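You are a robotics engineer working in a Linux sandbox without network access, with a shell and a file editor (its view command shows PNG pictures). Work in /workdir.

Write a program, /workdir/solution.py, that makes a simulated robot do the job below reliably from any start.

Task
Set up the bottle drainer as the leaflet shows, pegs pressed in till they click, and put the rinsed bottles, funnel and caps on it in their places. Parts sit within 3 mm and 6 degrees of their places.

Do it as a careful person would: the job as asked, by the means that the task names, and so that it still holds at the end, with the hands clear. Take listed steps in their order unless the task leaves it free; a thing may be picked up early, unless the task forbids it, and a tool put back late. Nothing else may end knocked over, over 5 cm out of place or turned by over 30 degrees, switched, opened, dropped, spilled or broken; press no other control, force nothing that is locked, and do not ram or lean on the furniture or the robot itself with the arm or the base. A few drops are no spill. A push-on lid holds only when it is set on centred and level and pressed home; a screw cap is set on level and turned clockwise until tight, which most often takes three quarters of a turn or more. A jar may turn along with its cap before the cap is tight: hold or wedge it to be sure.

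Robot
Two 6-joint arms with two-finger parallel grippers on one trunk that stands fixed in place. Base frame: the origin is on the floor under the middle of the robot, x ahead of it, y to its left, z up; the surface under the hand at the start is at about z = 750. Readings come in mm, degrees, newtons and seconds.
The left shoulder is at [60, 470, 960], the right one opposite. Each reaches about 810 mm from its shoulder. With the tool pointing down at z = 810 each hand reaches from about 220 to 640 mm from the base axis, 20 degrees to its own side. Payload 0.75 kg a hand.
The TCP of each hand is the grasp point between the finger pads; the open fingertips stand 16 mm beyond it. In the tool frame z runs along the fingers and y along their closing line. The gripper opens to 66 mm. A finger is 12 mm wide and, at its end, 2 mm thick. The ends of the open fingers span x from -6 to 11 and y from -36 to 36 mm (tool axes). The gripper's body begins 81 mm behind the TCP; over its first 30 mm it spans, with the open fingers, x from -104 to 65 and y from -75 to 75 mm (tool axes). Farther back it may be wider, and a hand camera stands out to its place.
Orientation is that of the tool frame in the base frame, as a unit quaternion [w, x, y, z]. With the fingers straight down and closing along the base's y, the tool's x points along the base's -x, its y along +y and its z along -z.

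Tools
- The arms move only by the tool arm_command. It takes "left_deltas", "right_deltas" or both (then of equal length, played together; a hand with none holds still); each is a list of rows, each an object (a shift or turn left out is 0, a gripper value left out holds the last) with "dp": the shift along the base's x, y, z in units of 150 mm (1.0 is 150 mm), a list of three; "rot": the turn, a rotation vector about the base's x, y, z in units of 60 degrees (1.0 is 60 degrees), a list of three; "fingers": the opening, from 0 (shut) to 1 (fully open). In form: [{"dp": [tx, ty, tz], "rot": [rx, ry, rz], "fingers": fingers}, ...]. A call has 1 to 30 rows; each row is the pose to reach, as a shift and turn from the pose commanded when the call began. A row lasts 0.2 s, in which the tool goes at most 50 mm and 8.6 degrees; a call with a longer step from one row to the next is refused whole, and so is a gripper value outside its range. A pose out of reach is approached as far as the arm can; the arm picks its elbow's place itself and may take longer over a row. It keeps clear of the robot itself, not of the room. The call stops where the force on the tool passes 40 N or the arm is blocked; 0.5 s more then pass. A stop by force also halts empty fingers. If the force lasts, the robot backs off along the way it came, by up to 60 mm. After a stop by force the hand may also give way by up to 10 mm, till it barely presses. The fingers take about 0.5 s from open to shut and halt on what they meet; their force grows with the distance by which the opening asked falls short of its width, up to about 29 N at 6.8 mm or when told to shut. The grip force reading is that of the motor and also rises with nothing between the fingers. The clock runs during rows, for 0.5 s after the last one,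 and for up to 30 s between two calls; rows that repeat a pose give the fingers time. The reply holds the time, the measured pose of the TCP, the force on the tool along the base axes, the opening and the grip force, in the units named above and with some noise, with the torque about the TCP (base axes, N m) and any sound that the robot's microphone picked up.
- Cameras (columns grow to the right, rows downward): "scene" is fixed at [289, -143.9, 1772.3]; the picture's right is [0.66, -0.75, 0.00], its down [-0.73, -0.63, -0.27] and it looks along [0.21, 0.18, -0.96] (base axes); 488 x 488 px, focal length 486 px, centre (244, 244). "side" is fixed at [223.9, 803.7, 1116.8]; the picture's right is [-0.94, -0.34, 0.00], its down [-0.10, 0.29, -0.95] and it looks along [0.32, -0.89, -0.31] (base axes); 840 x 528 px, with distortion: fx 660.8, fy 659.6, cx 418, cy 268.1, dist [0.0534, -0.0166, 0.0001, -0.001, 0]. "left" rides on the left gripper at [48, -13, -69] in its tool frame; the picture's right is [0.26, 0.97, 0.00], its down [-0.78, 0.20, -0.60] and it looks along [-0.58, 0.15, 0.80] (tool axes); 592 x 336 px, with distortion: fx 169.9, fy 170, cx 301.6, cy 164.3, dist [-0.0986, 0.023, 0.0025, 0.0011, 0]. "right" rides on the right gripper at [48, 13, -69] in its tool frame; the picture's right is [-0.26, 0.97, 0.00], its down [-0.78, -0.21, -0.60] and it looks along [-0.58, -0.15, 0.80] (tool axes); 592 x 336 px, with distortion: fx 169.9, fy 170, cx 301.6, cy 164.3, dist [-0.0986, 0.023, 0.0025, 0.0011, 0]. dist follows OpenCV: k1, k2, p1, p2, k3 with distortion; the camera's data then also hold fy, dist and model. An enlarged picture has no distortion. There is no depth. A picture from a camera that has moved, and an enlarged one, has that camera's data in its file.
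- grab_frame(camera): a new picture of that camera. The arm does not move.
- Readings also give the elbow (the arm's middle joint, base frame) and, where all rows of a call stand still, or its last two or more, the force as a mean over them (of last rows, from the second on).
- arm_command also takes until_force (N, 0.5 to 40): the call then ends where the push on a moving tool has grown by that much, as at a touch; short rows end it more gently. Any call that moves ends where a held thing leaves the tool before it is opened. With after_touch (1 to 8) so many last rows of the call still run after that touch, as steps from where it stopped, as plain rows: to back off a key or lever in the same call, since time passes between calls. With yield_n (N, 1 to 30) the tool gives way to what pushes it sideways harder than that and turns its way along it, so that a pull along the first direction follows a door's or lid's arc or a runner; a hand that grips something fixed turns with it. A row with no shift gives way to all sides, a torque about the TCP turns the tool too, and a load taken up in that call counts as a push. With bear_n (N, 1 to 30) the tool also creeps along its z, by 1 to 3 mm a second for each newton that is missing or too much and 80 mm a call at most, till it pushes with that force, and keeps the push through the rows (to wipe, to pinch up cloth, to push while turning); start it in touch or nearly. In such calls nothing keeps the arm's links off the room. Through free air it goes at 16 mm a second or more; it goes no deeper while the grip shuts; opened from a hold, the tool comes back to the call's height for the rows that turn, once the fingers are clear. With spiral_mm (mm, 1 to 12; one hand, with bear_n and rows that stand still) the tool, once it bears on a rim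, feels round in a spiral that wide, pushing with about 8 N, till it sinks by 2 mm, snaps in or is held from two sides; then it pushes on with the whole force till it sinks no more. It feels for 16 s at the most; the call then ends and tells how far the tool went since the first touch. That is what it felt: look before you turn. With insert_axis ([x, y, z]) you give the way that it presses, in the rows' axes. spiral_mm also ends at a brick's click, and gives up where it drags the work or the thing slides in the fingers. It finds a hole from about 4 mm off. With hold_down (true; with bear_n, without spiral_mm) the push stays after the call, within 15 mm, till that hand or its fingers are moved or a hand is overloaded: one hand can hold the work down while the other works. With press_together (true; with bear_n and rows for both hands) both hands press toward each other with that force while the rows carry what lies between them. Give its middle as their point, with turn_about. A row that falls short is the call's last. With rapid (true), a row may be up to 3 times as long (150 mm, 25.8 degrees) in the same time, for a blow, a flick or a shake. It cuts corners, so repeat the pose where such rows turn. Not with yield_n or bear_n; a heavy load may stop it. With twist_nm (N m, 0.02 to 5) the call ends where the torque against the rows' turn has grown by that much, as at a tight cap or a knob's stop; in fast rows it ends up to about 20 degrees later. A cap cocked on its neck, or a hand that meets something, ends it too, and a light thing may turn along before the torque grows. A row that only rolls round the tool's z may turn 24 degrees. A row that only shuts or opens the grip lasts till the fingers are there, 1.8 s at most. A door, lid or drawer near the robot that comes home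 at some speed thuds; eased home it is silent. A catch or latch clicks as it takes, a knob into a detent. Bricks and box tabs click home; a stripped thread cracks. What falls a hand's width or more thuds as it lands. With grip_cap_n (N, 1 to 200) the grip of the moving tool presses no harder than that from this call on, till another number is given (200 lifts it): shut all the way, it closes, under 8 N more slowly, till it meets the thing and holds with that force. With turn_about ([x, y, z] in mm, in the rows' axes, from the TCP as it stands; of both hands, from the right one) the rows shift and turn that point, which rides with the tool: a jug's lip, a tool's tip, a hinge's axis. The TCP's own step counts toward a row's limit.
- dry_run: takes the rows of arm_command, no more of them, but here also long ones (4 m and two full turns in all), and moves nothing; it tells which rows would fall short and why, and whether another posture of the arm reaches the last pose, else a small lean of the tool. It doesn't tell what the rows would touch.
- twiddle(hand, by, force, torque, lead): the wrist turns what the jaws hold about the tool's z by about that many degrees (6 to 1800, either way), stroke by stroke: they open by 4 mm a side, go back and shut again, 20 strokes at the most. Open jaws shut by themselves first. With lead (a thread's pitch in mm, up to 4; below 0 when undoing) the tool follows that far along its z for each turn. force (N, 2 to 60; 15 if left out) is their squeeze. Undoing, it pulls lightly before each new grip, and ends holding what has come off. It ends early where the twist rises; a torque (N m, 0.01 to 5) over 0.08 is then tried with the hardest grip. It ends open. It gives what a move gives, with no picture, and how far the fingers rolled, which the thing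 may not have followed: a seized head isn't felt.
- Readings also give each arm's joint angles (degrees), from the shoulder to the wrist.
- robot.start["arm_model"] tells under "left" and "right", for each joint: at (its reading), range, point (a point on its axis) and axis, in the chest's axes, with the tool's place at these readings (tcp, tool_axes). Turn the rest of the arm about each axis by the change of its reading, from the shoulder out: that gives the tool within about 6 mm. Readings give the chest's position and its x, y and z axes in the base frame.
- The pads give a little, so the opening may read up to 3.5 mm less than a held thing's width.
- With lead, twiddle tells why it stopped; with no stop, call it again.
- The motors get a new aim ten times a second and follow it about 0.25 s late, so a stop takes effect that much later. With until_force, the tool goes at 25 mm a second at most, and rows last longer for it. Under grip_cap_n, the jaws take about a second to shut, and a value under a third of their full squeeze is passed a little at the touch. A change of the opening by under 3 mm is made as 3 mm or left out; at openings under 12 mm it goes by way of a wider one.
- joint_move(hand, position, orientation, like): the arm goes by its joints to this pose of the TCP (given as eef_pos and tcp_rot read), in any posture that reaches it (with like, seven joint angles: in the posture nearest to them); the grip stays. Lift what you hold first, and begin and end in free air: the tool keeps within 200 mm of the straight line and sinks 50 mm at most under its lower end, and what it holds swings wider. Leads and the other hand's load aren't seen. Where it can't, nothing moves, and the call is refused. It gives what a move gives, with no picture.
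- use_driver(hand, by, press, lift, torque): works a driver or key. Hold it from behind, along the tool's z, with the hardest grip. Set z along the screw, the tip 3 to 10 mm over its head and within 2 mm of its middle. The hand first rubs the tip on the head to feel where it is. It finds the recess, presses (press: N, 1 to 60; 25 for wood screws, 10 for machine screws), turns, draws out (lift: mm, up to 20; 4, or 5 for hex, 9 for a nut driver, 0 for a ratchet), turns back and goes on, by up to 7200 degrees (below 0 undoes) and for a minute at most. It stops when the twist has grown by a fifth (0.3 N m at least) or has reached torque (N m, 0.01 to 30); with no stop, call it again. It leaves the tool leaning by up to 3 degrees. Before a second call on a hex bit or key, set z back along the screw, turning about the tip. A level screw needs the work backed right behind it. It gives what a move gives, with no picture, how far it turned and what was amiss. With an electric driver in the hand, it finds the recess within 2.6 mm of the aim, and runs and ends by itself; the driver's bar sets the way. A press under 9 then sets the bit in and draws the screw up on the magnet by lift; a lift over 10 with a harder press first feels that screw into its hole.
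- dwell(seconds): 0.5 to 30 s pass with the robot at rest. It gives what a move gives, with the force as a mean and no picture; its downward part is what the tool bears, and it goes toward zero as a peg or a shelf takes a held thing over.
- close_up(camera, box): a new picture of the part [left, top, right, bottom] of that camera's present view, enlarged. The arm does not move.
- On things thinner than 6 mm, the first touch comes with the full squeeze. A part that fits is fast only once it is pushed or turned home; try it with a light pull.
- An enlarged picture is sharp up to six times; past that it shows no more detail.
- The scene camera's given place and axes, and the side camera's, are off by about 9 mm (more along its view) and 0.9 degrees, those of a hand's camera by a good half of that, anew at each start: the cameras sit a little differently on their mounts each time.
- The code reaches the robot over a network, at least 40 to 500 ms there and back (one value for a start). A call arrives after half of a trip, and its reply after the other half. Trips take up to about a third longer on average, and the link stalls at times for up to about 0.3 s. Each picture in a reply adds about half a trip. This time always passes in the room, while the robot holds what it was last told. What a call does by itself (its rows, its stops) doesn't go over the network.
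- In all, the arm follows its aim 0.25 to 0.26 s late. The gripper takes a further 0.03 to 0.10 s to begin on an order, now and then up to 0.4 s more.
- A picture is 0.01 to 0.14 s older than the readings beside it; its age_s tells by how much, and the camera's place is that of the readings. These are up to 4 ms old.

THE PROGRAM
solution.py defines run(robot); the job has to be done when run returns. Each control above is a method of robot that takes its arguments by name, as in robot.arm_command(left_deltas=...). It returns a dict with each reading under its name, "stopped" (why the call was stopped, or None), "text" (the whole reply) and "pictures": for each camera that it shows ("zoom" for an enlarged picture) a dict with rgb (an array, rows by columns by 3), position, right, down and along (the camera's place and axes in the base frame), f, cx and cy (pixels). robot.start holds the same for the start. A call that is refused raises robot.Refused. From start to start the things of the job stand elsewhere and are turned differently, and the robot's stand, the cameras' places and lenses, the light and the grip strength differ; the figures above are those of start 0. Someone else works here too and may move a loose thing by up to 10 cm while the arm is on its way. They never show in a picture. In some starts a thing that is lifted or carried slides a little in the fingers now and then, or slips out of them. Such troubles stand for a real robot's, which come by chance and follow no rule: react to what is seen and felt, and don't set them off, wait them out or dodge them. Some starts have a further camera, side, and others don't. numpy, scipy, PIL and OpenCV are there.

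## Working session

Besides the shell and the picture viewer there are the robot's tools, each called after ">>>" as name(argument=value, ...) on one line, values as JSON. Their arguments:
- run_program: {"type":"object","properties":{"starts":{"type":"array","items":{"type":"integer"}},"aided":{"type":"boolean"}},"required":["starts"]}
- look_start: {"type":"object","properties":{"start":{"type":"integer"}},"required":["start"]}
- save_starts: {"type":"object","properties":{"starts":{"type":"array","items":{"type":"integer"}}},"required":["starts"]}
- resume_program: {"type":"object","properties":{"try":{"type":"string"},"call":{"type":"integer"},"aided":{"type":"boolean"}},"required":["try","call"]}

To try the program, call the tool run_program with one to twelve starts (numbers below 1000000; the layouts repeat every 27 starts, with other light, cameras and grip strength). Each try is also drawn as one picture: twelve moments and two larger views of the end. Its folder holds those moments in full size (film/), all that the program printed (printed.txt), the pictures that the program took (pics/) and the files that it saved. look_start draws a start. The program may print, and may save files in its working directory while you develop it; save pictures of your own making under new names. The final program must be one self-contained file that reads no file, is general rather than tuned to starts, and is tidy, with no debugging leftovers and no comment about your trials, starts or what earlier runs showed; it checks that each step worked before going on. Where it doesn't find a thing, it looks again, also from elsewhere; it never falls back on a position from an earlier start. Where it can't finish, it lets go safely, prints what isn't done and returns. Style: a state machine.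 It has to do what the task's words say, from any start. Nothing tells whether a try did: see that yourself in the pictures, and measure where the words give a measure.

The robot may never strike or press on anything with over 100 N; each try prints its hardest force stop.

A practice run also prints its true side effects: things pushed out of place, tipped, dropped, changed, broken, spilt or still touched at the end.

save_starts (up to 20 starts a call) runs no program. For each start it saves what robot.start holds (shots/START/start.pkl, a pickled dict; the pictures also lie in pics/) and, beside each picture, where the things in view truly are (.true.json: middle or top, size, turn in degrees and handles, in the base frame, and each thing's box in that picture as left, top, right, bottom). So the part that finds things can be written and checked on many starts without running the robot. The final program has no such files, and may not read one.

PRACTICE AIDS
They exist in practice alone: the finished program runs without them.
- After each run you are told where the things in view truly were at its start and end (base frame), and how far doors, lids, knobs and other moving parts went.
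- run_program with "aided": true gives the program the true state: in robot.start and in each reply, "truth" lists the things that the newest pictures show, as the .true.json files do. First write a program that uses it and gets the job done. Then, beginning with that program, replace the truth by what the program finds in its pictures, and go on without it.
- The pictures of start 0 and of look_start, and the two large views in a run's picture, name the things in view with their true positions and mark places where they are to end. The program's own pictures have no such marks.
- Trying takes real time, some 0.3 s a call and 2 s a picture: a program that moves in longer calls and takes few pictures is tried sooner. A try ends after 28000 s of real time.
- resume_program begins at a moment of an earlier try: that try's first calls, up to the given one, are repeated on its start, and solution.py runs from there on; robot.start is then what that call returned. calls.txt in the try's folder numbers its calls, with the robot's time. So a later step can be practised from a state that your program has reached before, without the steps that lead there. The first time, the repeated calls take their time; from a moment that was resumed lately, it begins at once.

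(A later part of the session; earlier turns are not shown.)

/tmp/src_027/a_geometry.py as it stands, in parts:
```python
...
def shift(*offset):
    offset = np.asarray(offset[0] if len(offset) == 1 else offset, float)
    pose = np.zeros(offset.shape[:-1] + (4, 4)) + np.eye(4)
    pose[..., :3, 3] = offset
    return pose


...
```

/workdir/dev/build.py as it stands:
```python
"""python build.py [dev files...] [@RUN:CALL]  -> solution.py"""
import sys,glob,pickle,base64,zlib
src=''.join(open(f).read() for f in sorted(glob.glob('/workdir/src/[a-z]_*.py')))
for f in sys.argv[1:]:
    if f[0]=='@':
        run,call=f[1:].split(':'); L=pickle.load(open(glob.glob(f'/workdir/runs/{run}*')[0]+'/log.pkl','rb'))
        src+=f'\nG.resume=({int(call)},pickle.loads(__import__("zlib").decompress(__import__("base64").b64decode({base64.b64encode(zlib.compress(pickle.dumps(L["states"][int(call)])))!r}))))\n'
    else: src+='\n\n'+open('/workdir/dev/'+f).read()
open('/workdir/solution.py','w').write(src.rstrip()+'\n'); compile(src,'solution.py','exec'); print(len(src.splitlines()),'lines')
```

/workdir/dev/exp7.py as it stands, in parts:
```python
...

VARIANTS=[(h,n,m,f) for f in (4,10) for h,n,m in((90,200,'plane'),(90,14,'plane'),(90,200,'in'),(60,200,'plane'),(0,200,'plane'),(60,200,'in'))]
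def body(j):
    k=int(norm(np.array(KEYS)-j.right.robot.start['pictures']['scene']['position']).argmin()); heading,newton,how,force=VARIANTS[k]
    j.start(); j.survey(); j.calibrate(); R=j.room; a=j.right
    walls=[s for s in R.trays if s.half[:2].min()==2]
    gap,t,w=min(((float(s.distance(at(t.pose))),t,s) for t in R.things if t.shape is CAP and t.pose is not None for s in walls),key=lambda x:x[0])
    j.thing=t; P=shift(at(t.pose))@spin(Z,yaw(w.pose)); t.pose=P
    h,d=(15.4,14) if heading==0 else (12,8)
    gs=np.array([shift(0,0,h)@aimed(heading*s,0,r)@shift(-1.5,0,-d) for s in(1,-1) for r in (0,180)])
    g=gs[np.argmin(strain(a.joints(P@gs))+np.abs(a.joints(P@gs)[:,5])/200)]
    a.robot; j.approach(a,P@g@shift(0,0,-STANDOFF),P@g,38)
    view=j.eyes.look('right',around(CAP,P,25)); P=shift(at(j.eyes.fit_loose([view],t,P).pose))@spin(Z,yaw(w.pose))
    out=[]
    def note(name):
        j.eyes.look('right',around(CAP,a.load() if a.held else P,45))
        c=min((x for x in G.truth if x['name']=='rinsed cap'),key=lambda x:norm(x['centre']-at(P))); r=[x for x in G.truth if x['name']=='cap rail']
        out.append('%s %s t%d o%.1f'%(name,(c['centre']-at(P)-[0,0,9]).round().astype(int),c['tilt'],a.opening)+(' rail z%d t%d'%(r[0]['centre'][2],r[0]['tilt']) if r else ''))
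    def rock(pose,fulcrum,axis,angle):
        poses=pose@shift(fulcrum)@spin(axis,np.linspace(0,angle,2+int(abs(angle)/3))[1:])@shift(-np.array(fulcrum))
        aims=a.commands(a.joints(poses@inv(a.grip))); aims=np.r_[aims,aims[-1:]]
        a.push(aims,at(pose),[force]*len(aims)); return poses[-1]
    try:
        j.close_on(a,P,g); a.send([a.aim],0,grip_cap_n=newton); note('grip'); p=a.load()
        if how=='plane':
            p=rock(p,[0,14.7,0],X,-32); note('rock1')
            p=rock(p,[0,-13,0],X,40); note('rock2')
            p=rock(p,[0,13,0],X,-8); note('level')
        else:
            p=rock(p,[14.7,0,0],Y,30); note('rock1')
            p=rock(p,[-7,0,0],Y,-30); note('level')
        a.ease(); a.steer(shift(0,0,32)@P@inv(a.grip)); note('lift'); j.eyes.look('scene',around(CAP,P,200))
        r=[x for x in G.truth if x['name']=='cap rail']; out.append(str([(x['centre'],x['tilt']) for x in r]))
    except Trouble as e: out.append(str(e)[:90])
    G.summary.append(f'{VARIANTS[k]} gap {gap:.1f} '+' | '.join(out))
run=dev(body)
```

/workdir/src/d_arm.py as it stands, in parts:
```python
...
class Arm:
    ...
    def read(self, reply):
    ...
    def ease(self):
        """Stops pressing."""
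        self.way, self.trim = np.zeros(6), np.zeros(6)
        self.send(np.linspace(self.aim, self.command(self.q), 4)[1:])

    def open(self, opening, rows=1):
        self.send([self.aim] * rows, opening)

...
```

>>> run_program(starts=[2016,2043,2070,2097,2124,2151,2178,2205,2232,2259,2286,2313], aided=true)

```text
start 2016: the program ran to its end; ended at 95 s after 52 calls; force stops 0; side effects: dry cap2 is still touched; picture: runs/031_start2016/film.png
truly, at the start (base frame, mm): bottle drainer middle [395.0, -150.0, 762.0], turned -90.0 degrees; cap rail middle [363.0, -449.0, 768.0], turned -88.0 degrees; rinsed pink bottle middle [452.0, 207.0, 771.0], turned -90.0 degrees; rinsed cap middle [260.0, -284.0, 759.0], turned -117.0 degrees; rinsed green bottle middle [452.0, 132.0, 771.0], turned -90.0 degrees; rinsed cap middle [295.0, -404.0, 763.0], turned -88.0 degrees; rinsed orange bottle middle [298.0, 132.0, 769.0], turned -90.0 degrees; rinsed cap middle [252.0, -403.0, 764.0], turned -88.0 degrees; rinsed purple bottle middle [298.0, 57.0, 769.0], turned -90.0 degrees; rinsed cap middle [299.0, -500.0, 763.0], turned -88.0 degrees; rinsed yellow bottle middle [298.0, 207.0, 769.0], turned -90.0 degrees; rinsed cap middle [301.0, -548.0, 763.0], turned -88.0 degrees; small funnel middle [460.0, 58.0, 787.0], turned -90.0 degrees; long peg middle [421.0, -347.0, 830.0], turned -88.0 degrees; long peg middle [423.0, -387.0, 830.0], turned -88.0 degrees; long peg middle [424.0, -427.0, 830.0], turned -88.0 degrees
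truly, at the end (base frame, mm): bottle drainer middle [395.0, -150.0, 762.0], turned -90.0 degrees; cap rail middle [357.0, -458.0, 784.0], turned -91.0 degrees; rinsed pink bottle middle [452.0, 207.0, 771.0], turned -90.0 degrees; rinsed cap middle [260.0, -284.0, 759.0], turned -117.0 degrees; rinsed green bottle middle [452.0, 132.0, 771.0], turned -90.0 degrees; rinsed cap middle [292.0, -408.0, 788.0], turned -92.0 degrees; rinsed orange bottle middle [298.0, 132.0, 769.0], turned -90.0 degrees; rinsed cap middle [249.0, -406.0, 793.0], turned -92.0 degrees; rinsed purple bottle middle [298.0, 57.0, 769.0], turned -90.0 degrees; rinsed cap middle [289.0, -504.0, 783.0], turned -91.0 degrees; rinsed yellow bottle middle [298.0, 207.0, 769.0], turned -90.0 degrees; rinsed cap middle [289.0, -552.0, 780.0], turned -91.0 degrees; small funnel middle [460.0, 58.0, 787.0], turned -90.0 degrees; long peg middle [427.0, -363.0, 845.0], turned -92.0 degrees; long peg middle [426.0, -403.0, 843.0], turned -92.0 degrees; long peg middle [425.0, -443.0, 841.0], turned -92.0 degrees
SUMMARY done 0/18; (90, 200, 'plane', 4) gap -0.1 grip [-5 -3  1] t0 o28.5 rail z768 t0 | rock1 [-9  0  7] t2 o28.9 rail z771 t2 | rock2 [-5 -1 15] t4 o28.9 rail z775 t4 | level [-11  -2  16] t4 o28.9 rail z775 t4 | lift [-9 -6 30] t6 o28.9 rail z784 t6 | [([357.0, -458.0, 784.0], 6)]

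start 2043: the program ran to its end; ended at 99 s after 52 calls; force stops 0; side effects: dry cap2 is still touched; picture: runs/031_start2043/film.png
truly, at the start (base frame, mm): bottle drainer middle [395.0, -150.0, 762.0], turned -90.0 degrees; cap rail middle [363.0, -449.0, 768.0], turned -88.0 degrees; rinsed pink bottle middle [452.0, 207.0, 771.0], turned -90.0 degrees; rinsed cap middle [260.0, -284.0, 759.0], turned -117.0 degrees; rinsed green bottle middle [452.0, 132.0, 771.0], turned -90.0 degrees; rinsed cap middle [295.0, -404.0, 763.0], turned -88.0 degrees; rinsed orange bottle middle [298.0, 132.0, 769.0], turned -90.0 degrees; rinsed cap middle [252.0, -403.0, 764.0], turned -88.0 degrees; rinsed purple bottle middle [298.0, 57.0, 769.0], turned -90.0 degrees; rinsed cap middle [299.0, -500.0, 763.0], turned -88.0 degrees; rinsed yellow bottle middle [298.0, 207.0, 769.0], turned -90.0 degrees; rinsed cap middle [301.0, -548.0, 763.0], turned -88.0 degrees; small funnel middle [460.0, 58.0, 787.0], turned -90.0 degrees; long peg middle [421.0, -347.0, 830.0], turned -88.0 degrees; long peg middle [423.0, -387.0, 830.0], turned -88.0 degrees; long peg middle [424.0, -427.0, 830.0], turned -88.0 degrees
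truly, at the end (base frame, mm): bottle drainer middle [395.0, -150.0, 762.0], turned -90.0 degrees; cap rail middle [359.0, -453.0, 782.0], turned -89.0 degrees; rinsed pink bottle middle [452.0, 207.0, 771.0], turned -90.0 degrees; rinsed cap middle [260.0, -284.0, 759.0], turned -117.0 degrees; rinsed green bottle middle [452.0, 132.0, 771.0], turned -90.0 degrees; rinsed cap middle [292.0, -406.0, 786.0], turned -89.0 degrees; rinsed orange bottle middle [298.0, 132.0, 769.0], turned -90.0 degrees; rinsed cap middle [250.0, -404.0, 793.0], turned -89.0 degrees; rinsed purple bottle middle [298.0, 57.0, 769.0], turned -90.0 degrees; rinsed cap middle [293.0, -502.0, 786.0], turned -89.0 degrees; rinsed yellow bottle middle [298.0, 207.0, 769.0], turned -90.0 degrees; rinsed cap middle [294.0, -550.0, 785.0], turned -89.0 degrees; small funnel middle [460.0, 58.0, 787.0], turned -90.0 degrees; long peg middle [437.0, -352.0, 833.0], turned -89.0 degrees; long peg middle [437.0, -392.0, 833.0], turned -89.0 degrees; long peg middle [438.0, -432.0, 833.0], turned -89.0 degrees
SUMMARY done 0/18; (90, 14, 'plane', 4) gap -1.5 grip [-6 -3  1] t0 o28.9 rail z768 t0 | rock1 [-9 -2  7] t2 o28.9 rail z771 t2 | rock2 [-6 -2 14] t4 o29.3 rail z775 t4 | level [-10  -1  16] t4 o29.3 rail z775 t4 | lift [-9 -4 30] t8 o29.6 rail z781 t8 | [([359.0, -453.0, 782.0], 8)]

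start 2070: the program ran to its end; ended at 114 s after 53 calls; force stops 0; side effects: dry cap2 is still touched; picture: runs/031_start2070/film.png
truly, at the start (base frame, mm): bottle drainer middle [395.0, -150.0, 762.0], turned -90.0 degrees; cap rail middle [363.0, -449.0, 768.0], turned -88.0 degrees; rinsed pink bottle middle [453.0, 207.0, 771.0], turned -90.0 degrees; rinsed cap middle [260.0, -284.0, 759.0], turned -117.0 degrees; rinsed green bottle middle [453.0, 132.0, 771.0], turned -90.0 degrees; rinsed cap middle [295.0, -404.0, 763.0], turned -88.0 degrees; rinsed orange bottle middle [298.0, 132.0, 769.0], turned -90.0 degrees; rinsed cap middle [252.0, -404.0, 764.0], turned -88.0 degrees; rinsed purple bottle middle [298.0, 57.0, 769.0], turned -90.0 degrees; rinsed cap middle [299.0, -500.0, 763.0], turned -88.0 degrees; rinsed yellow bottle middle [298.0, 207.0, 769.0], turned -90.0 degrees; rinsed cap middle [301.0, -548.0, 763.0], turned -88.0 degrees; small funnel middle [460.0, 58.0, 787.0], turned -90.0 degrees; long peg middle [421.0, -347.0, 830.0], turned -88.0 degrees; long peg middle [423.0, -387.0, 830.0], turned -88.0 degrees; long peg middle [424.0, -427.0, 830.0], turned -88.0 degrees
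truly, at the end (base frame, mm): bottle drainer middle [395.0, -150.0, 762.0], turned -90.0 degrees; cap rail middle [361.0, -450.0, 776.0], turned -88.0 degrees; rinsed pink bottle middle [453.0, 207.0, 771.0], turned -90.0 degrees; rinsed cap middle [260.0, -284.0, 759.0], turned -117.0 degrees; rinsed green bottle middle [453.0, 132.0, 771.0], turned -90.0 degrees; rinsed cap middle [301.0, -403.0, 776.0], turned -88.0 degrees; rinsed orange bottle middle [298.0, 132.0, 769.0], turned -90.0 degrees; rinsed cap middle [250.0, -404.0, 781.0], turned -88.0 degrees; rinsed purple bottle middle [298.0, 57.0, 769.0], turned -90.0 degrees; rinsed cap middle [297.0, -500.0, 777.0], turned -88.0 degrees; rinsed yellow bottle middle [298.0, 207.0, 769.0], turned -90.0 degrees; rinsed cap middle [299.0, -548.0, 777.0], turned -88.0 degrees; small funnel middle [460.0, 58.0, 787.0], turned -90.0 degrees; long peg middle [424.0, -347.0, 832.0], turned -88.0 degrees; long peg middle [426.0, -387.0, 832.0], turned -88.0 degrees; long peg middle [427.0, -427.0, 832.0], turned -88.0 degrees
SUMMARY done 0/18; (90, 200, 'in', 4) gap -0.1 grip [-4 -4  1] t0 o28.4 rail z768 t0 | rock1 [ 0 -2  4] t1 o32.8 rail z770 t1 | level [ 0 -3  1] t0 o27.6 rail z768 t0 | lift [-7 -4 18] t5 o27.6 rail z776 t5 | [([361.0, -450.0, 776.0], 5)]

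start 2097: the program ran to its end; ended at 107 s after 55 calls; force stops 0; side effects: dry cap2 is still touched; picture: runs/031_start2097/film.png
truly, at the start (base frame, mm): bottle drainer middle [395.0, -150.0, 762.0], turned -90.0 degrees; cap rail middle [363.0, -449.0, 768.0], turned -88.0 degrees; rinsed pink bottle middle [453.0, 207.0, 771.0], turned -90.0 degrees; rinsed cap middle [260.0, -284.0, 759.0], turned -117.0 degrees; rinsed green bottle middle [453.0, 132.0, 771.0], turned -90.0 degrees; rinsed cap middle [295.0, -404.0, 763.0], turned -88.0 degrees; rinsed orange bottle middle [298.0, 132.0, 769.0], turned -90.0 degrees; rinsed cap middle [252.0, -404.0, 764.0], turned -88.0 degrees; rinsed purple bottle middle [298.0, 57.0, 769.0], turned -90.0 degrees; rinsed cap middle [299.0, -500.0, 763.0], turned -88.0 degrees; rinsed yellow bottle middle [298.0, 207.0, 769.0], turned -90.0 degrees; rinsed cap middle [301.0, -548.0, 763.0], turned -88.0 degrees; small funnel middle [460.0, 58.0, 787.0], turned -90.0 degrees; long peg middle [421.0, -347.0, 830.0], turned -88.0 degrees; long peg middle [423.0, -387.0, 830.0], turned -88.0 degrees; long peg middle [424.0, -427.0, 830.0], turned -88.0 degrees
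truly, at the end (base frame, mm): bottle drainer middle [395.0, -150.0, 762.0], turned -90.0 degrees; cap rail middle [352.0, -465.0, 790.0], turned -95.0 degrees; rinsed pink bottle middle [453.0, 207.0, 771.0], turned -90.0 degrees; rinsed cap middle [260.0, -284.0, 759.0], turned -117.0 degrees; rinsed green bottle middle [453.0, 132.0, 771.0], turned -90.0 degrees; rinsed cap middle [290.0, -411.0, 789.0], turned -95.0 degrees; rinsed orange bottle middle [298.0, 132.0, 769.0], turned -90.0 degrees; rinsed cap middle [248.0, -404.0, 794.0], turned -95.0 degrees; rinsed purple bottle middle [298.0, 57.0, 769.0], turned -90.0 degrees; rinsed cap middle [281.0, -506.0, 789.0], turned -95.0 degrees; rinsed yellow bottle middle [298.0, 207.0, 769.0], turned -90.0 degrees; rinsed cap middle [277.0, -554.0, 790.0], turned -95.0 degrees; small funnel middle [460.0, 58.0, 787.0], turned -90.0 degrees; long peg middle [427.0, -371.0, 846.0], turned -95.0 degrees; long peg middle [424.0, -411.0, 846.0], turned -95.0 degrees; long peg middle [420.0, -451.0, 846.0], turned -95.0 degrees
SUMMARY done 0/18; (60, 200, 'plane', 4) gap -0.4 grip [-6 -4  1] t0 o27.5 rail z768 t0 | rock1 [-10   2   6] t5 o29.0 rail z776 t4 | rock2 [-5  0 16] t4 o26.5 rail z775 t4 | level [-11   0  17] t5 o26.6 rail z778 t4 | lift [-10  -5  30] t5 o26.6 rail z790 t4 | [([352.0, -465.0, 790.0], 4)]

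start 2124: the program ran to its end; ended at 101 s after 46 calls; force stops 0; side effects: dry cap2 is still touched; picture: runs/031_start2124/film.png
truly, at the start (base frame, mm): bottle drainer middle [395.0, -150.0, 762.0], turned -90.0 degrees; cap rail middle [363.0, -449.0, 768.0], turned -88.0 degrees; rinsed pink bottle middle [453.0, 207.0, 771.0], turned -90.0 degrees; rinsed cap middle [260.0, -284.0, 759.0], turned -117.0 degrees; rinsed green bottle middle [453.0, 132.0, 771.0], turned -90.0 degrees; rinsed cap middle [295.0, -404.0, 763.0], turned -88.0 degrees; rinsed orange bottle middle [298.0, 132.0, 769.0], turned -90.0 degrees; rinsed cap middle [252.0, -404.0, 764.0], turned -88.0 degrees; rinsed purple bottle middle [298.0, 57.0, 769.0], turned -90.0 degrees; rinsed cap middle [299.0, -500.0, 763.0], turned -88.0 degrees; rinsed yellow bottle middle [298.0, 207.0, 769.0], turned -90.0 degrees; rinsed cap middle [301.0, -548.0, 763.0], turned -88.0 degrees; small funnel middle [460.0, 58.0, 787.0], turned -90.0 degrees; long peg middle [421.0, -347.0, 830.0], turned -88.0 degrees; long peg middle [423.0, -387.0, 830.0], turned -88.0 degrees; long peg middle [424.0, -427.0, 830.0], turned -88.0 degrees
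truly, at the end (base frame, mm): bottle drainer middle [395.0, -150.0, 762.0], turned -90.0 degrees; cap rail middle [364.0, -453.0, 768.0], turned -86.0 degrees; rinsed pink bottle middle [453.0, 207.0, 771.0], turned -90.0 degrees; rinsed cap middle [260.0, -284.0, 759.0], turned -117.0 degrees; rinsed green bottle middle [453.0, 132.0, 771.0], turned -90.0 degrees; rinsed cap middle [296.0, -407.0, 763.0], turned -87.0 degrees; rinsed orange bottle middle [298.0, 132.0, 769.0], turned -90.0 degrees; rinsed cap middle [253.0, -412.0, 764.0], turned -86.0 degrees; rinsed purple bottle middle [298.0, 57.0, 769.0], turned -90.0 degrees; rinsed cap middle [301.0, -503.0, 763.0], turned -87.0 degrees; rinsed yellow bottle middle [298.0, 207.0, 769.0], turned -90.0 degrees; rinsed cap middle [303.0, -552.0, 763.0], turned -87.0 degrees; small funnel middle [460.0, 58.0, 787.0], turned -90.0 degrees; long peg middle [420.0, -352.0, 830.0], turned -87.0 degrees; long peg middle [423.0, -392.0, 830.0], turned -87.0 degrees; long peg middle [426.0, -431.0, 830.0], turned -86.0 degrees
SUMMARY done 0/18; (0, 200, 'plane', 4) gap -1.0 grip [-6 -3  1] t0 o28.6 rail z768 t0 | the right arm did not get there: stopped in row 7 (right hand): the held thing left the to

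start 2151: the program ran to its end; ended at 98 s after 52 calls; force stops 0; side effects: dry cap2 is still touched; picture: runs/031_start2151/film.png
truly, at the start (base frame, mm): bottle drainer middle [395.0, -150.0, 762.0], turned -90.0 degrees; cap rail middle [363.0, -449.0, 768.0], turned -88.0 degrees; rinsed pink bottle middle [453.0, 207.0, 771.0], turned -90.0 degrees; rinsed cap middle [260.0, -284.0, 759.0], turned -117.0 degrees; rinsed green bottle middle [453.0, 132.0, 771.0], turned -90.0 degrees; rinsed cap middle [295.0, -404.0, 763.0], turned -88.0 degrees; rinsed orange bottle middle [298.0, 132.0, 769.0], turned -90.0 degrees; rinsed cap middle [252.0, -404.0, 764.0], turned -88.0 degrees; rinsed purple bottle middle [298.0, 57.0, 769.0], turned -90.0 degrees; rinsed cap middle [299.0, -500.0, 763.0], turned -88.0 degrees; rinsed yellow bottle middle [298.0, 207.0, 769.0], turned -90.0 degrees; rinsed cap middle [301.0, -548.0, 763.0], turned -88.0 degrees; small funnel middle [460.0, 58.0, 787.0], turned -90.0 degrees; long peg middle [421.0, -347.0, 830.0], turned -88.0 degrees; long peg middle [423.0, -387.0, 830.0], turned -88.0 degrees; long peg middle [424.0, -427.0, 830.0], turned -88.0 degrees
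truly, at the end (base frame, mm): bottle drainer middle [395.0, -150.0, 762.0], turned -90.0 degrees; cap rail middle [361.0, -451.0, 778.0], turned -88.0 degrees; rinsed pink bottle middle [453.0, 207.0, 771.0], turned -90.0 degrees; rinsed cap middle [260.0, -284.0, 759.0], turned -117.0 degrees; rinsed green bottle middle [453.0, 132.0, 771.0], turned -90.0 degrees; rinsed cap middle [298.0, -405.0, 778.0], turned -86.0 degrees; rinsed orange bottle middle [298.0, 132.0, 769.0], turned -90.0 degrees; rinsed cap middle [251.0, -404.0, 784.0], turned -88.0 degrees; rinsed purple bottle middle [298.0, 57.0, 769.0], turned -90.0 degrees; rinsed cap middle [296.0, -501.0, 779.0], turned -88.0 degrees; rinsed yellow bottle middle [298.0, 207.0, 769.0], turned -90.0 degrees; rinsed cap middle [298.0, -549.0, 779.0], turned -88.0 degrees; small funnel middle [460.0, 58.0, 787.0], turned -90.0 degrees; long peg middle [426.0, -349.0, 833.0], turned -88.0 degrees; long peg middle [427.0, -389.0, 833.0], turned -88.0 degrees; long peg middle [428.0, -429.0, 833.0], turned -88.0 degrees
SUMMARY done 0/18; (60, 200, 'in', 4) gap 0.1 grip [-6 -4  1] t0 o27.7 rail z768 t0 | rock1 [ 0 -3  1] t0 o29.2 rail z768 t0 | level [-1 -3  1] t0 o27.7 rail z768 t0 | lift [-7 -4 21] t5 o28.1 rail z778 t6 | [([361.0, -451.0, 778.0], 6)]

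start 2178: the program ran to its end; ended at 128 s after 55 calls; force stops 0; side effects: dry cap2 is still touched; picture: runs/031_start2178/film.png
truly, at the start (base frame, mm): bottle drainer middle [395.0, -150.0, 762.0], turned -90.0 degrees; cap rail middle [363.0, -449.0, 768.0], turned -88.0 degrees; rinsed pink bottle middle [453.0, 207.0, 771.0], turned -90.0 degrees; rinsed cap middle [260.0, -284.0, 759.0], turned -117.0 degrees; rinsed green bottle middle [453.0, 132.0, 771.0], turned -90.0 degrees; rinsed cap middle [295.0, -404.0, 763.0], turned -88.0 degrees; rinsed orange bottle middle [298.0, 132.0, 769.0], turned -90.0 degrees; rinsed cap middle [252.0, -404.0, 764.0], turned -88.0 degrees; rinsed purple bottle middle [298.0, 57.0, 769.0], turned -90.0 degrees; rinsed cap middle [299.0, -500.0, 763.0], turned -88.0 degrees; rinsed yellow bottle middle [298.0, 207.0, 769.0], turned -90.0 degrees; rinsed cap middle [301.0, -548.0, 763.0], turned -88.0 degrees; small funnel middle [460.0, 58.0, 787.0], turned -90.0 degrees; long peg middle [421.0, -347.0, 830.0], turned -88.0 degrees; long peg middle [423.0, -387.0, 830.0], turned -88.0 degrees; long peg middle [424.0, -427.0, 830.0], turned -88.0 degrees
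truly, at the end (base frame, mm): bottle drainer middle [395.0, -150.0, 762.0], turned -90.0 degrees; cap rail middle [355.0, -461.0, 785.0], turned -93.0 degrees; rinsed pink bottle middle [453.0, 207.0, 771.0], turned -90.0 degrees; rinsed cap middle [260.0, -284.0, 759.0], turned -117.0 degrees; rinsed green bottle middle [453.0, 132.0, 771.0], turned -90.0 degrees; rinsed cap middle [292.0, -409.0, 789.0], turned -93.0 degrees; rinsed orange bottle middle [298.0, 132.0, 769.0], turned -90.0 degrees; rinsed cap middle [249.0, -405.0, 794.0], turned -93.0 degrees; rinsed purple bottle middle [298.0, 57.0, 769.0], turned -90.0 degrees; rinsed cap middle [287.0, -505.0, 782.0], turned -93.0 degrees; rinsed yellow bottle middle [298.0, 207.0, 769.0], turned -90.0 degrees; rinsed cap middle [284.0, -553.0, 779.0], turned -93.0 degrees; small funnel middle [460.0, 58.0, 787.0], turned -90.0 degrees; long peg middle [428.0, -369.0, 847.0], turned -93.0 degrees; long peg middle [425.0, -409.0, 845.0], turned -93.0 degrees; long peg middle [423.0, -448.0, 842.0], turned -93.0 degrees
SUMMARY done 0/18; (90, 200, 'plane', 10) gap -1.6 grip [-5 -3  1] t0 o28.6 rail z768 t0 | rock1 [-7 -2  6] t1 o28.6 rail z771 t1 | rock2 [-3 -2 14] t3 o28.8 rail z774 t3 | level [-12  -4  15] t4 o28.6 rail z775 t4 | lift [-9 -5 30] t6 o28.8 rail z785 t6 | [([355.0, -461.0, 785.0], 6)]

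start 2205: the program ran to its end; ended at 122 s after 54 calls; force stops 0; side effects: dry cap2 is still touched; picture: runs/031_start2205/film.png
truly, at the start (base frame, mm): bottle drainer middle [395.0, -150.0, 762.0], turned -90.0 degrees; cap rail middle [363.0, -449.0, 768.0], turned -88.0 degrees; rinsed pink bottle middle [453.0, 207.0, 771.0], turned -90.0 degrees; rinsed cap middle [260.0, -284.0, 759.0], turned -117.0 degrees; rinsed green bottle middle [453.0, 132.0, 771.0], turned -90.0 degrees; rinsed cap middle [295.0, -404.0, 763.0], turned -88.0 degrees; rinsed orange bottle middle [298.0, 132.0, 769.0], turned -90.0 degrees; rinsed cap middle [252.0, -404.0, 764.0], turned -88.0 degrees; rinsed purple bottle middle [298.0, 57.0, 769.0], turned -90.0 degrees; rinsed cap middle [299.0, -500.0, 763.0], turned -88.0 degrees; rinsed yellow bottle middle [298.0, 207.0, 769.0], turned -90.0 degrees; rinsed cap middle [301.0, -548.0, 763.0], turned -88.0 degrees; small funnel middle [460.0, 58.0, 787.0], turned -90.0 degrees; long peg middle [421.0, -347.0, 830.0], turned -88.0 degrees; long peg middle [423.0, -387.0, 830.0], turned -88.0 degrees; long peg middle [424.0, -427.0, 830.0], turned -88.0 degrees
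truly, at the end (base frame, mm): bottle drainer middle [395.0, -150.0, 762.0], turned -90.0 degrees; cap rail middle [358.0, -455.0, 781.0], turned -90.0 degrees; rinsed pink bottle middle [453.0, 207.0, 771.0], turned -90.0 degrees; rinsed cap middle [260.0, -284.0, 759.0], turned -117.0 degrees; rinsed green bottle middle [453.0, 132.0, 771.0], turned -90.0 degrees; rinsed cap middle [292.0, -406.0, 785.0], turned -90.0 degrees; rinsed orange bottle middle [298.0, 132.0, 769.0], turned -90.0 degrees; rinsed cap middle [250.0, -404.0, 792.0], turned -90.0 degrees; rinsed purple bottle middle [298.0, 57.0, 769.0], turned -90.0 degrees; rinsed cap middle [292.0, -502.0, 785.0], turned -90.0 degrees; rinsed yellow bottle middle [298.0, 207.0, 769.0], turned -90.0 degrees; rinsed cap middle [292.0, -550.0, 785.0], turned -90.0 degrees; small funnel middle [460.0, 58.0, 787.0], turned -90.0 degrees; long peg middle [438.0, -356.0, 833.0], turned -90.0 degrees; long peg middle [437.0, -394.0, 833.0], turned -88.0 degrees; long peg middle [438.0, -445.0, 833.0], turned -94.0 degrees
SUMMARY done 0/18; (90, 14, 'plane', 10) gap 0.4 grip [-4 -4  1] t0 o28.8 rail z768 t0 | rock1 [-8 -4  6] t1 o28.8 rail z771 t1 | rock2 [-3 -1 13] t3 o29.2 rail z774 t3 | level [-11  -3  14] t3 o29.2 rail z774 t4 | lift [-7 -4 29] t8 o29.8 rail z781 t8 | [([358.0, -455.0, 781.0], 8)]

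start 2232: the program ran to its end; ended at 111 s after 53 calls; force stops 0; side effects: dry cap2 is still touched; dry cap2 does not stay where it was left; dry parts does not stay where it was left; dry cap1 does not stay where it was left; picture: runs/031_start2232/film.png
truly, at the start (base frame, mm): bottle drainer middle [395.0, -150.0, 762.0], turned -90.0 degrees; cap rail middle [363.0, -449.0, 768.0], turned -88.0 degrees; rinsed pink bottle middle [453.0, 207.0, 771.0], turned -90.0 degrees; rinsed cap middle [260.0, -284.0, 759.0], turned -117.0 degrees; rinsed green bottle middle [453.0, 132.0, 771.0], turned -90.0 degrees; rinsed cap middle [295.0, -404.0, 763.0], turned -88.0 degrees; rinsed orange bottle middle [298.0, 132.0, 769.0], turned -90.0 degrees; rinsed cap middle [252.0, -404.0, 764.0], turned -88.0 degrees; rinsed purple bottle middle [298.0, 57.0, 769.0], turned -90.0 degrees; rinsed cap middle [299.0, -500.0, 763.0], turned -88.0 degrees; rinsed yellow bottle middle [298.0, 207.0, 769.0], turned -90.0 degrees; rinsed cap middle [301.0, -548.0, 763.0], turned -88.0 degrees; small funnel middle [460.0, 58.0, 787.0], turned -90.0 degrees; long peg middle [421.0, -347.0, 830.0], turned -88.0 degrees; long peg middle [423.0, -387.0, 830.0], turned -88.0 degrees; long peg middle [424.0, -427.0, 830.0], turned -88.0 degrees
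truly, at the end (base frame, mm): bottle drainer middle [395.0, -150.0, 762.0], turned -90.0 degrees; cap rail middle [361.0, -449.0, 777.0], turned -88.0 degrees; rinsed pink bottle middle [453.0, 207.0, 771.0], turned -90.0 degrees; rinsed cap middle [260.0, -284.0, 759.0], turned -117.0 degrees; rinsed green bottle middle [453.0, 132.0, 771.0], turned -90.0 degrees; rinsed cap middle [300.0, -405.0, 777.0], turned -89.0 degrees; rinsed orange bottle middle [298.0, 132.0, 769.0], turned -90.0 degrees; rinsed cap middle [250.0, -404.0, 782.0], turned -88.0 degrees; rinsed purple bottle middle [298.0, 57.0, 769.0], turned -90.0 degrees; rinsed cap middle [297.0, -500.0, 777.0], turned -88.0 degrees; rinsed yellow bottle middle [298.0, 207.0, 769.0], turned -90.0 degrees; rinsed cap middle [299.0, -548.0, 777.0], turned -87.0 degrees; small funnel middle [460.0, 58.0, 787.0], turned -90.0 degrees; long peg middle [424.0, -347.0, 833.0], turned -88.0 degrees; long peg middle [425.0, -387.0, 833.0], turned -88.0 degrees; long peg middle [427.0, -427.0, 833.0], turned -88.0 degrees
SUMMARY done 0/18; (90, 200, 'in', 10) gap -1.7 grip [-6 -4  1] t0 o28.5 rail z768 t0 | rock1 [-4 -4  1] t0 o32.3 rail z768 t0 | level [-2 -3  1] t0 o27.8 rail z768 t0 | lift [-8 -4 19] t5 o27.5 rail z777 t5 | [([361.0, -449.0, 777.0], 5)]

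start 2259: the program ran to its end; ended at 108 s after 55 calls; force stops 0; side effects: dry cap2 is still touched; picture: runs/031_start2259/film.png
truly, at the start (base frame, mm): bottle drainer middle [395.0, -150.0, 762.0], turned -90.0 degrees; cap rail middle [363.0, -449.0, 768.0], turned -88.0 degrees; rinsed pink bottle middle [453.0, 207.0, 771.0], turned -90.0 degrees; rinsed cap middle [260.0, -284.0, 759.0], turned -117.0 degrees; rinsed green bottle middle [453.0, 132.0, 771.0], turned -90.0 degrees; rinsed cap middle [295.0, -404.0, 763.0], turned -88.0 degrees; rinsed orange bottle middle [298.0, 132.0, 769.0], turned -90.0 degrees; rinsed cap middle [252.0, -404.0, 764.0], turned -88.0 degrees; rinsed purple bottle middle [298.0, 57.0, 769.0], turned -90.0 degrees; rinsed cap middle [299.0, -500.0, 763.0], turned -88.0 degrees; rinsed yellow bottle middle [298.0, 207.0, 769.0], turned -90.0 degrees; rinsed cap middle [301.0, -548.0, 763.0], turned -88.0 degrees; small funnel middle [460.0, 58.0, 787.0], turned -90.0 degrees; long peg middle [421.0, -347.0, 830.0], turned -88.0 degrees; long peg middle [423.0, -387.0, 830.0], turned -88.0 degrees; long peg middle [424.0, -427.0, 830.0], turned -88.0 degrees
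truly, at the end (base frame, mm): bottle drainer middle [395.0, -150.0, 762.0], turned -90.0 degrees; cap rail middle [353.0, -463.0, 788.0], turned -95.0 degrees; rinsed pink bottle middle [453.0, 207.0, 771.0], turned -90.0 degrees; rinsed cap middle [260.0, -284.0, 759.0], turned -117.0 degrees; rinsed green bottle middle [453.0, 132.0, 771.0], turned -90.0 degrees; rinsed cap middle [291.0, -410.0, 789.0], turned -95.0 degrees; rinsed orange bottle middle [298.0, 132.0, 769.0], turned -90.0 degrees; rinsed cap middle [248.0, -404.0, 793.0], turned -95.0 degrees; rinsed purple bottle middle [298.0, 57.0, 769.0], turned -90.0 degrees; rinsed cap middle [283.0, -505.0, 787.0], turned -95.0 degrees; rinsed yellow bottle middle [298.0, 207.0, 769.0], turned -90.0 degrees; rinsed cap middle [279.0, -553.0, 787.0], turned -95.0 degrees; small funnel middle [460.0, 58.0, 787.0], turned -90.0 degrees; long peg middle [428.0, -370.0, 846.0], turned -95.0 degrees; long peg middle [424.0, -410.0, 846.0], turned -95.0 degrees; long peg middle [421.0, -450.0, 845.0], turned -95.0 degrees
SUMMARY done 0/18; (60, 200, 'plane', 10) gap -0.4 grip [-6 -4  1] t0 o27.5 rail z768 t0 | rock1 [-12   1   5] t4 o29.4 rail z774 t3 | rock2 [-4 -1 14] t4 o26.5 rail z775 t4 | level [-13  -2  15] t4 o26.7 rail z775 t4 | lift [-10  -4  30] t4 o26.7 rail z788 t4 | [([353.0, -463.0, 788.0], 4)]

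start 2286: the program ran to its end; ended at 114 s after 45 calls; force stops 0; side effects: dry cap2 is still touched; picture: runs/031_start2286/film.png
truly, at the start (base frame, mm): bottle drainer middle [395.0, -150.0, 762.0], turned -90.0 degrees; cap rail middle [363.0, -449.0, 768.0], turned -88.0 degrees; rinsed pink bottle middle [453.0, 207.0, 771.0], turned -90.0 degrees; rinsed cap middle [260.0, -284.0, 759.0], turned -117.0 degrees; rinsed green bottle middle [453.0, 132.0, 771.0], turned -90.0 degrees; rinsed cap middle [295.0, -404.0, 763.0], turned -88.0 degrees; rinsed orange bottle middle [298.0, 132.0, 769.0], turned -90.0 degrees; rinsed cap middle [252.0, -404.0, 764.0], turned -88.0 degrees; rinsed purple bottle middle [298.0, 57.0, 769.0], turned -90.0 degrees; rinsed cap middle [299.0, -500.0, 763.0], turned -88.0 degrees; rinsed yellow bottle middle [298.0, 207.0, 769.0], turned -90.0 degrees; rinsed cap middle [301.0, -548.0, 763.0], turned -88.0 degrees; small funnel middle [460.0, 58.0, 787.0], turned -90.0 degrees; long peg middle [421.0, -347.0, 830.0], turned -88.0 degrees; long peg middle [423.0, -387.0, 830.0], turned -88.0 degrees; long peg middle [424.0, -427.0, 830.0], turned -88.0 degrees
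truly, at the end (base frame, mm): bottle drainer middle [395.0, -150.0, 762.0], turned -90.0 degrees; cap rail middle [365.0, -453.0, 768.0], turned -87.0 degrees; rinsed pink bottle middle [453.0, 207.0, 771.0], turned -90.0 degrees; rinsed cap middle [260.0, -284.0, 759.0], turned -117.0 degrees; rinsed green bottle middle [453.0, 132.0, 771.0], turned -90.0 degrees; rinsed cap middle [297.0, -408.0, 763.0], turned -87.0 degrees; rinsed orange bottle middle [298.0, 132.0, 769.0], turned -90.0 degrees; rinsed cap middle [254.0, -410.0, 764.0], turned -87.0 degrees; rinsed purple bottle middle [298.0, 57.0, 769.0], turned -90.0 degrees; rinsed cap middle [302.0, -503.0, 763.0], turned -87.0 degrees; rinsed yellow bottle middle [298.0, 207.0, 769.0], turned -90.0 degrees; rinsed cap middle [304.0, -552.0, 763.0], turned -87.0 degrees; small funnel middle [460.0, 58.0, 787.0], turned -90.0 degrees; long peg middle [422.0, -351.0, 830.0], turned -87.0 degrees; long peg middle [424.0, -390.0, 830.0], turned -86.0 degrees; long peg middle [426.0, -430.0, 830.0], turned -86.0 degrees
SUMMARY done 0/18; (0, 200, 'plane', 10) gap -0.4 grip [-6 -3  1] t0 o28.6 rail z768 t0 | the right arm did not get there: stopped in row 7 (right hand): the held thing left the to

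start 2313: the program ran to its end; ended at 118 s after 52 calls; force stops 0; side effects: dry cap2 is still touched; picture: runs/031_start2313/film.png
truly, at the start (base frame, mm): bottle drainer middle [395.0, -150.0, 762.0], turned -90.0 degrees; cap rail middle [363.0, -449.0, 768.0], turned -88.0 degrees; rinsed pink bottle middle [452.0, 207.0, 771.0], turned -90.0 degrees; rinsed cap middle [260.0, -284.0, 759.0], turned -117.0 degrees; rinsed green bottle middle [452.0, 132.0, 771.0], turned -90.0 degrees; rinsed cap middle [295.0, -404.0, 763.0], turned -88.0 degrees; rinsed orange bottle middle [298.0, 132.0, 769.0], turned -90.0 degrees; rinsed cap middle [252.0, -403.0, 764.0], turned -88.0 degrees; rinsed purple bottle middle [298.0, 57.0, 769.0], turned -90.0 degrees; rinsed cap middle [299.0, -500.0, 763.0], turned -88.0 degrees; rinsed yellow bottle middle [298.0, 207.0, 769.0], turned -90.0 degrees; rinsed cap middle [301.0, -548.0, 763.0], turned -88.0 degrees; small funnel middle [460.0, 58.0, 787.0], turned -90.0 degrees; long peg middle [421.0, -347.0, 830.0], turned -88.0 degrees; long peg middle [423.0, -387.0, 830.0], turned -88.0 degrees; long peg middle [424.0, -427.0, 830.0], turned -88.0 degrees
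truly, at the end (base frame, mm): bottle drainer middle [395.0, -150.0, 762.0], turned -90.0 degrees; cap rail middle [359.0, -455.0, 779.0], turned -89.0 degrees; rinsed pink bottle middle [452.0, 207.0, 771.0], turned -90.0 degrees; rinsed cap middle [260.0, -284.0, 759.0], turned -117.0 degrees; rinsed green bottle middle [452.0, 132.0, 771.0], turned -90.0 degrees; rinsed cap middle [296.0, -408.0, 780.0], turned -86.0 degrees; rinsed orange bottle middle [298.0, 132.0, 769.0], turned -90.0 degrees; rinsed cap middle [249.0, -406.0, 787.0], turned -89.0 degrees; rinsed purple bottle middle [298.0, 57.0, 769.0], turned -90.0 degrees; rinsed cap middle [294.0, -504.0, 781.0], turned -89.0 degrees; rinsed yellow bottle middle [298.0, 207.0, 769.0], turned -90.0 degrees; rinsed cap middle [294.0, -552.0, 781.0], turned -89.0 degrees; small funnel middle [460.0, 58.0, 787.0], turned -90.0 degrees; long peg middle [426.0, -355.0, 833.0], turned -91.0 degrees; long peg middle [435.0, -387.0, 832.0], turned -40.0 degrees; long peg middle [436.0, -434.0, 833.0], turned -81.0 degrees
SUMMARY done 0/18; (60, 200, 'in', 10) gap 0.6 grip [-8 -3  1] t0 o27.4 rail z768 t0 | rock1 [ 0 -1  1] t0 o29.4 rail z768 t0 | level [-3 -2  1] t0 o27.6 rail z768 t0 | lift [-9 -6 23] t6 o27.7 rail z779 t6 | [([359.0, -455.0, 779.0], 6)]
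```

```bash
cd /workdir/dev; python - <<'EOF'
s=open('exp7.py').read()
s=s.replace("VARIANTS=[(h,n,m,f) for f in (4,10) for h,n,m in((90,200,'plane'),(90,14,'plane'),(90,200,'in'),(60,200,'plane'),(0,200,'plane'),(60,200,'in'))]",
"VARIANTS=[(38,200,'plane',12),(38,200,'plane',20),(45,200,'plane',16),(38,200,'creep',14),(45,200,'wiggle',16),(38,200,'wiggle',16)]*2")
s=s.replace("(15.4,14) if heading==0 else (12,8)","(9.5,8)")
a=s.index("        if how=='plane':"); b=s.index("        a.ease()")
s=s[:a]+'''        if how=='plane':
            for n in range(3): p=rock(p,[0,-8,0],X,11); note('r%d'%n)
            p=rock(p,[0,0,0],X,-33); note('level')
        elif how=='creep':
            p=rock(p,[0,-8,0],X,14); note('r')
            for n in range(3): a.robot.dwell(seconds=25); note('wait')
            p=rock(p,[0,-8,0],X,-14); note('level')
        else:
            p=rock(p,[0,0,0],X,14); note('r')
            for n in range(6): p=rock(p,[0,0,0],X,-28); p=rock(p,[0,0,0],X,28)
            note('r'); p=rock(p,[0,0,0],X,-14); note('level')
'''+s[b:]
s=s.replace("shift(0,0,32)@P","shift(0,0,16)@P")
open('exp8.py','w').write(s)
EOF
python build.py hooks.py exp8.py
```

```text
2243 lines
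```

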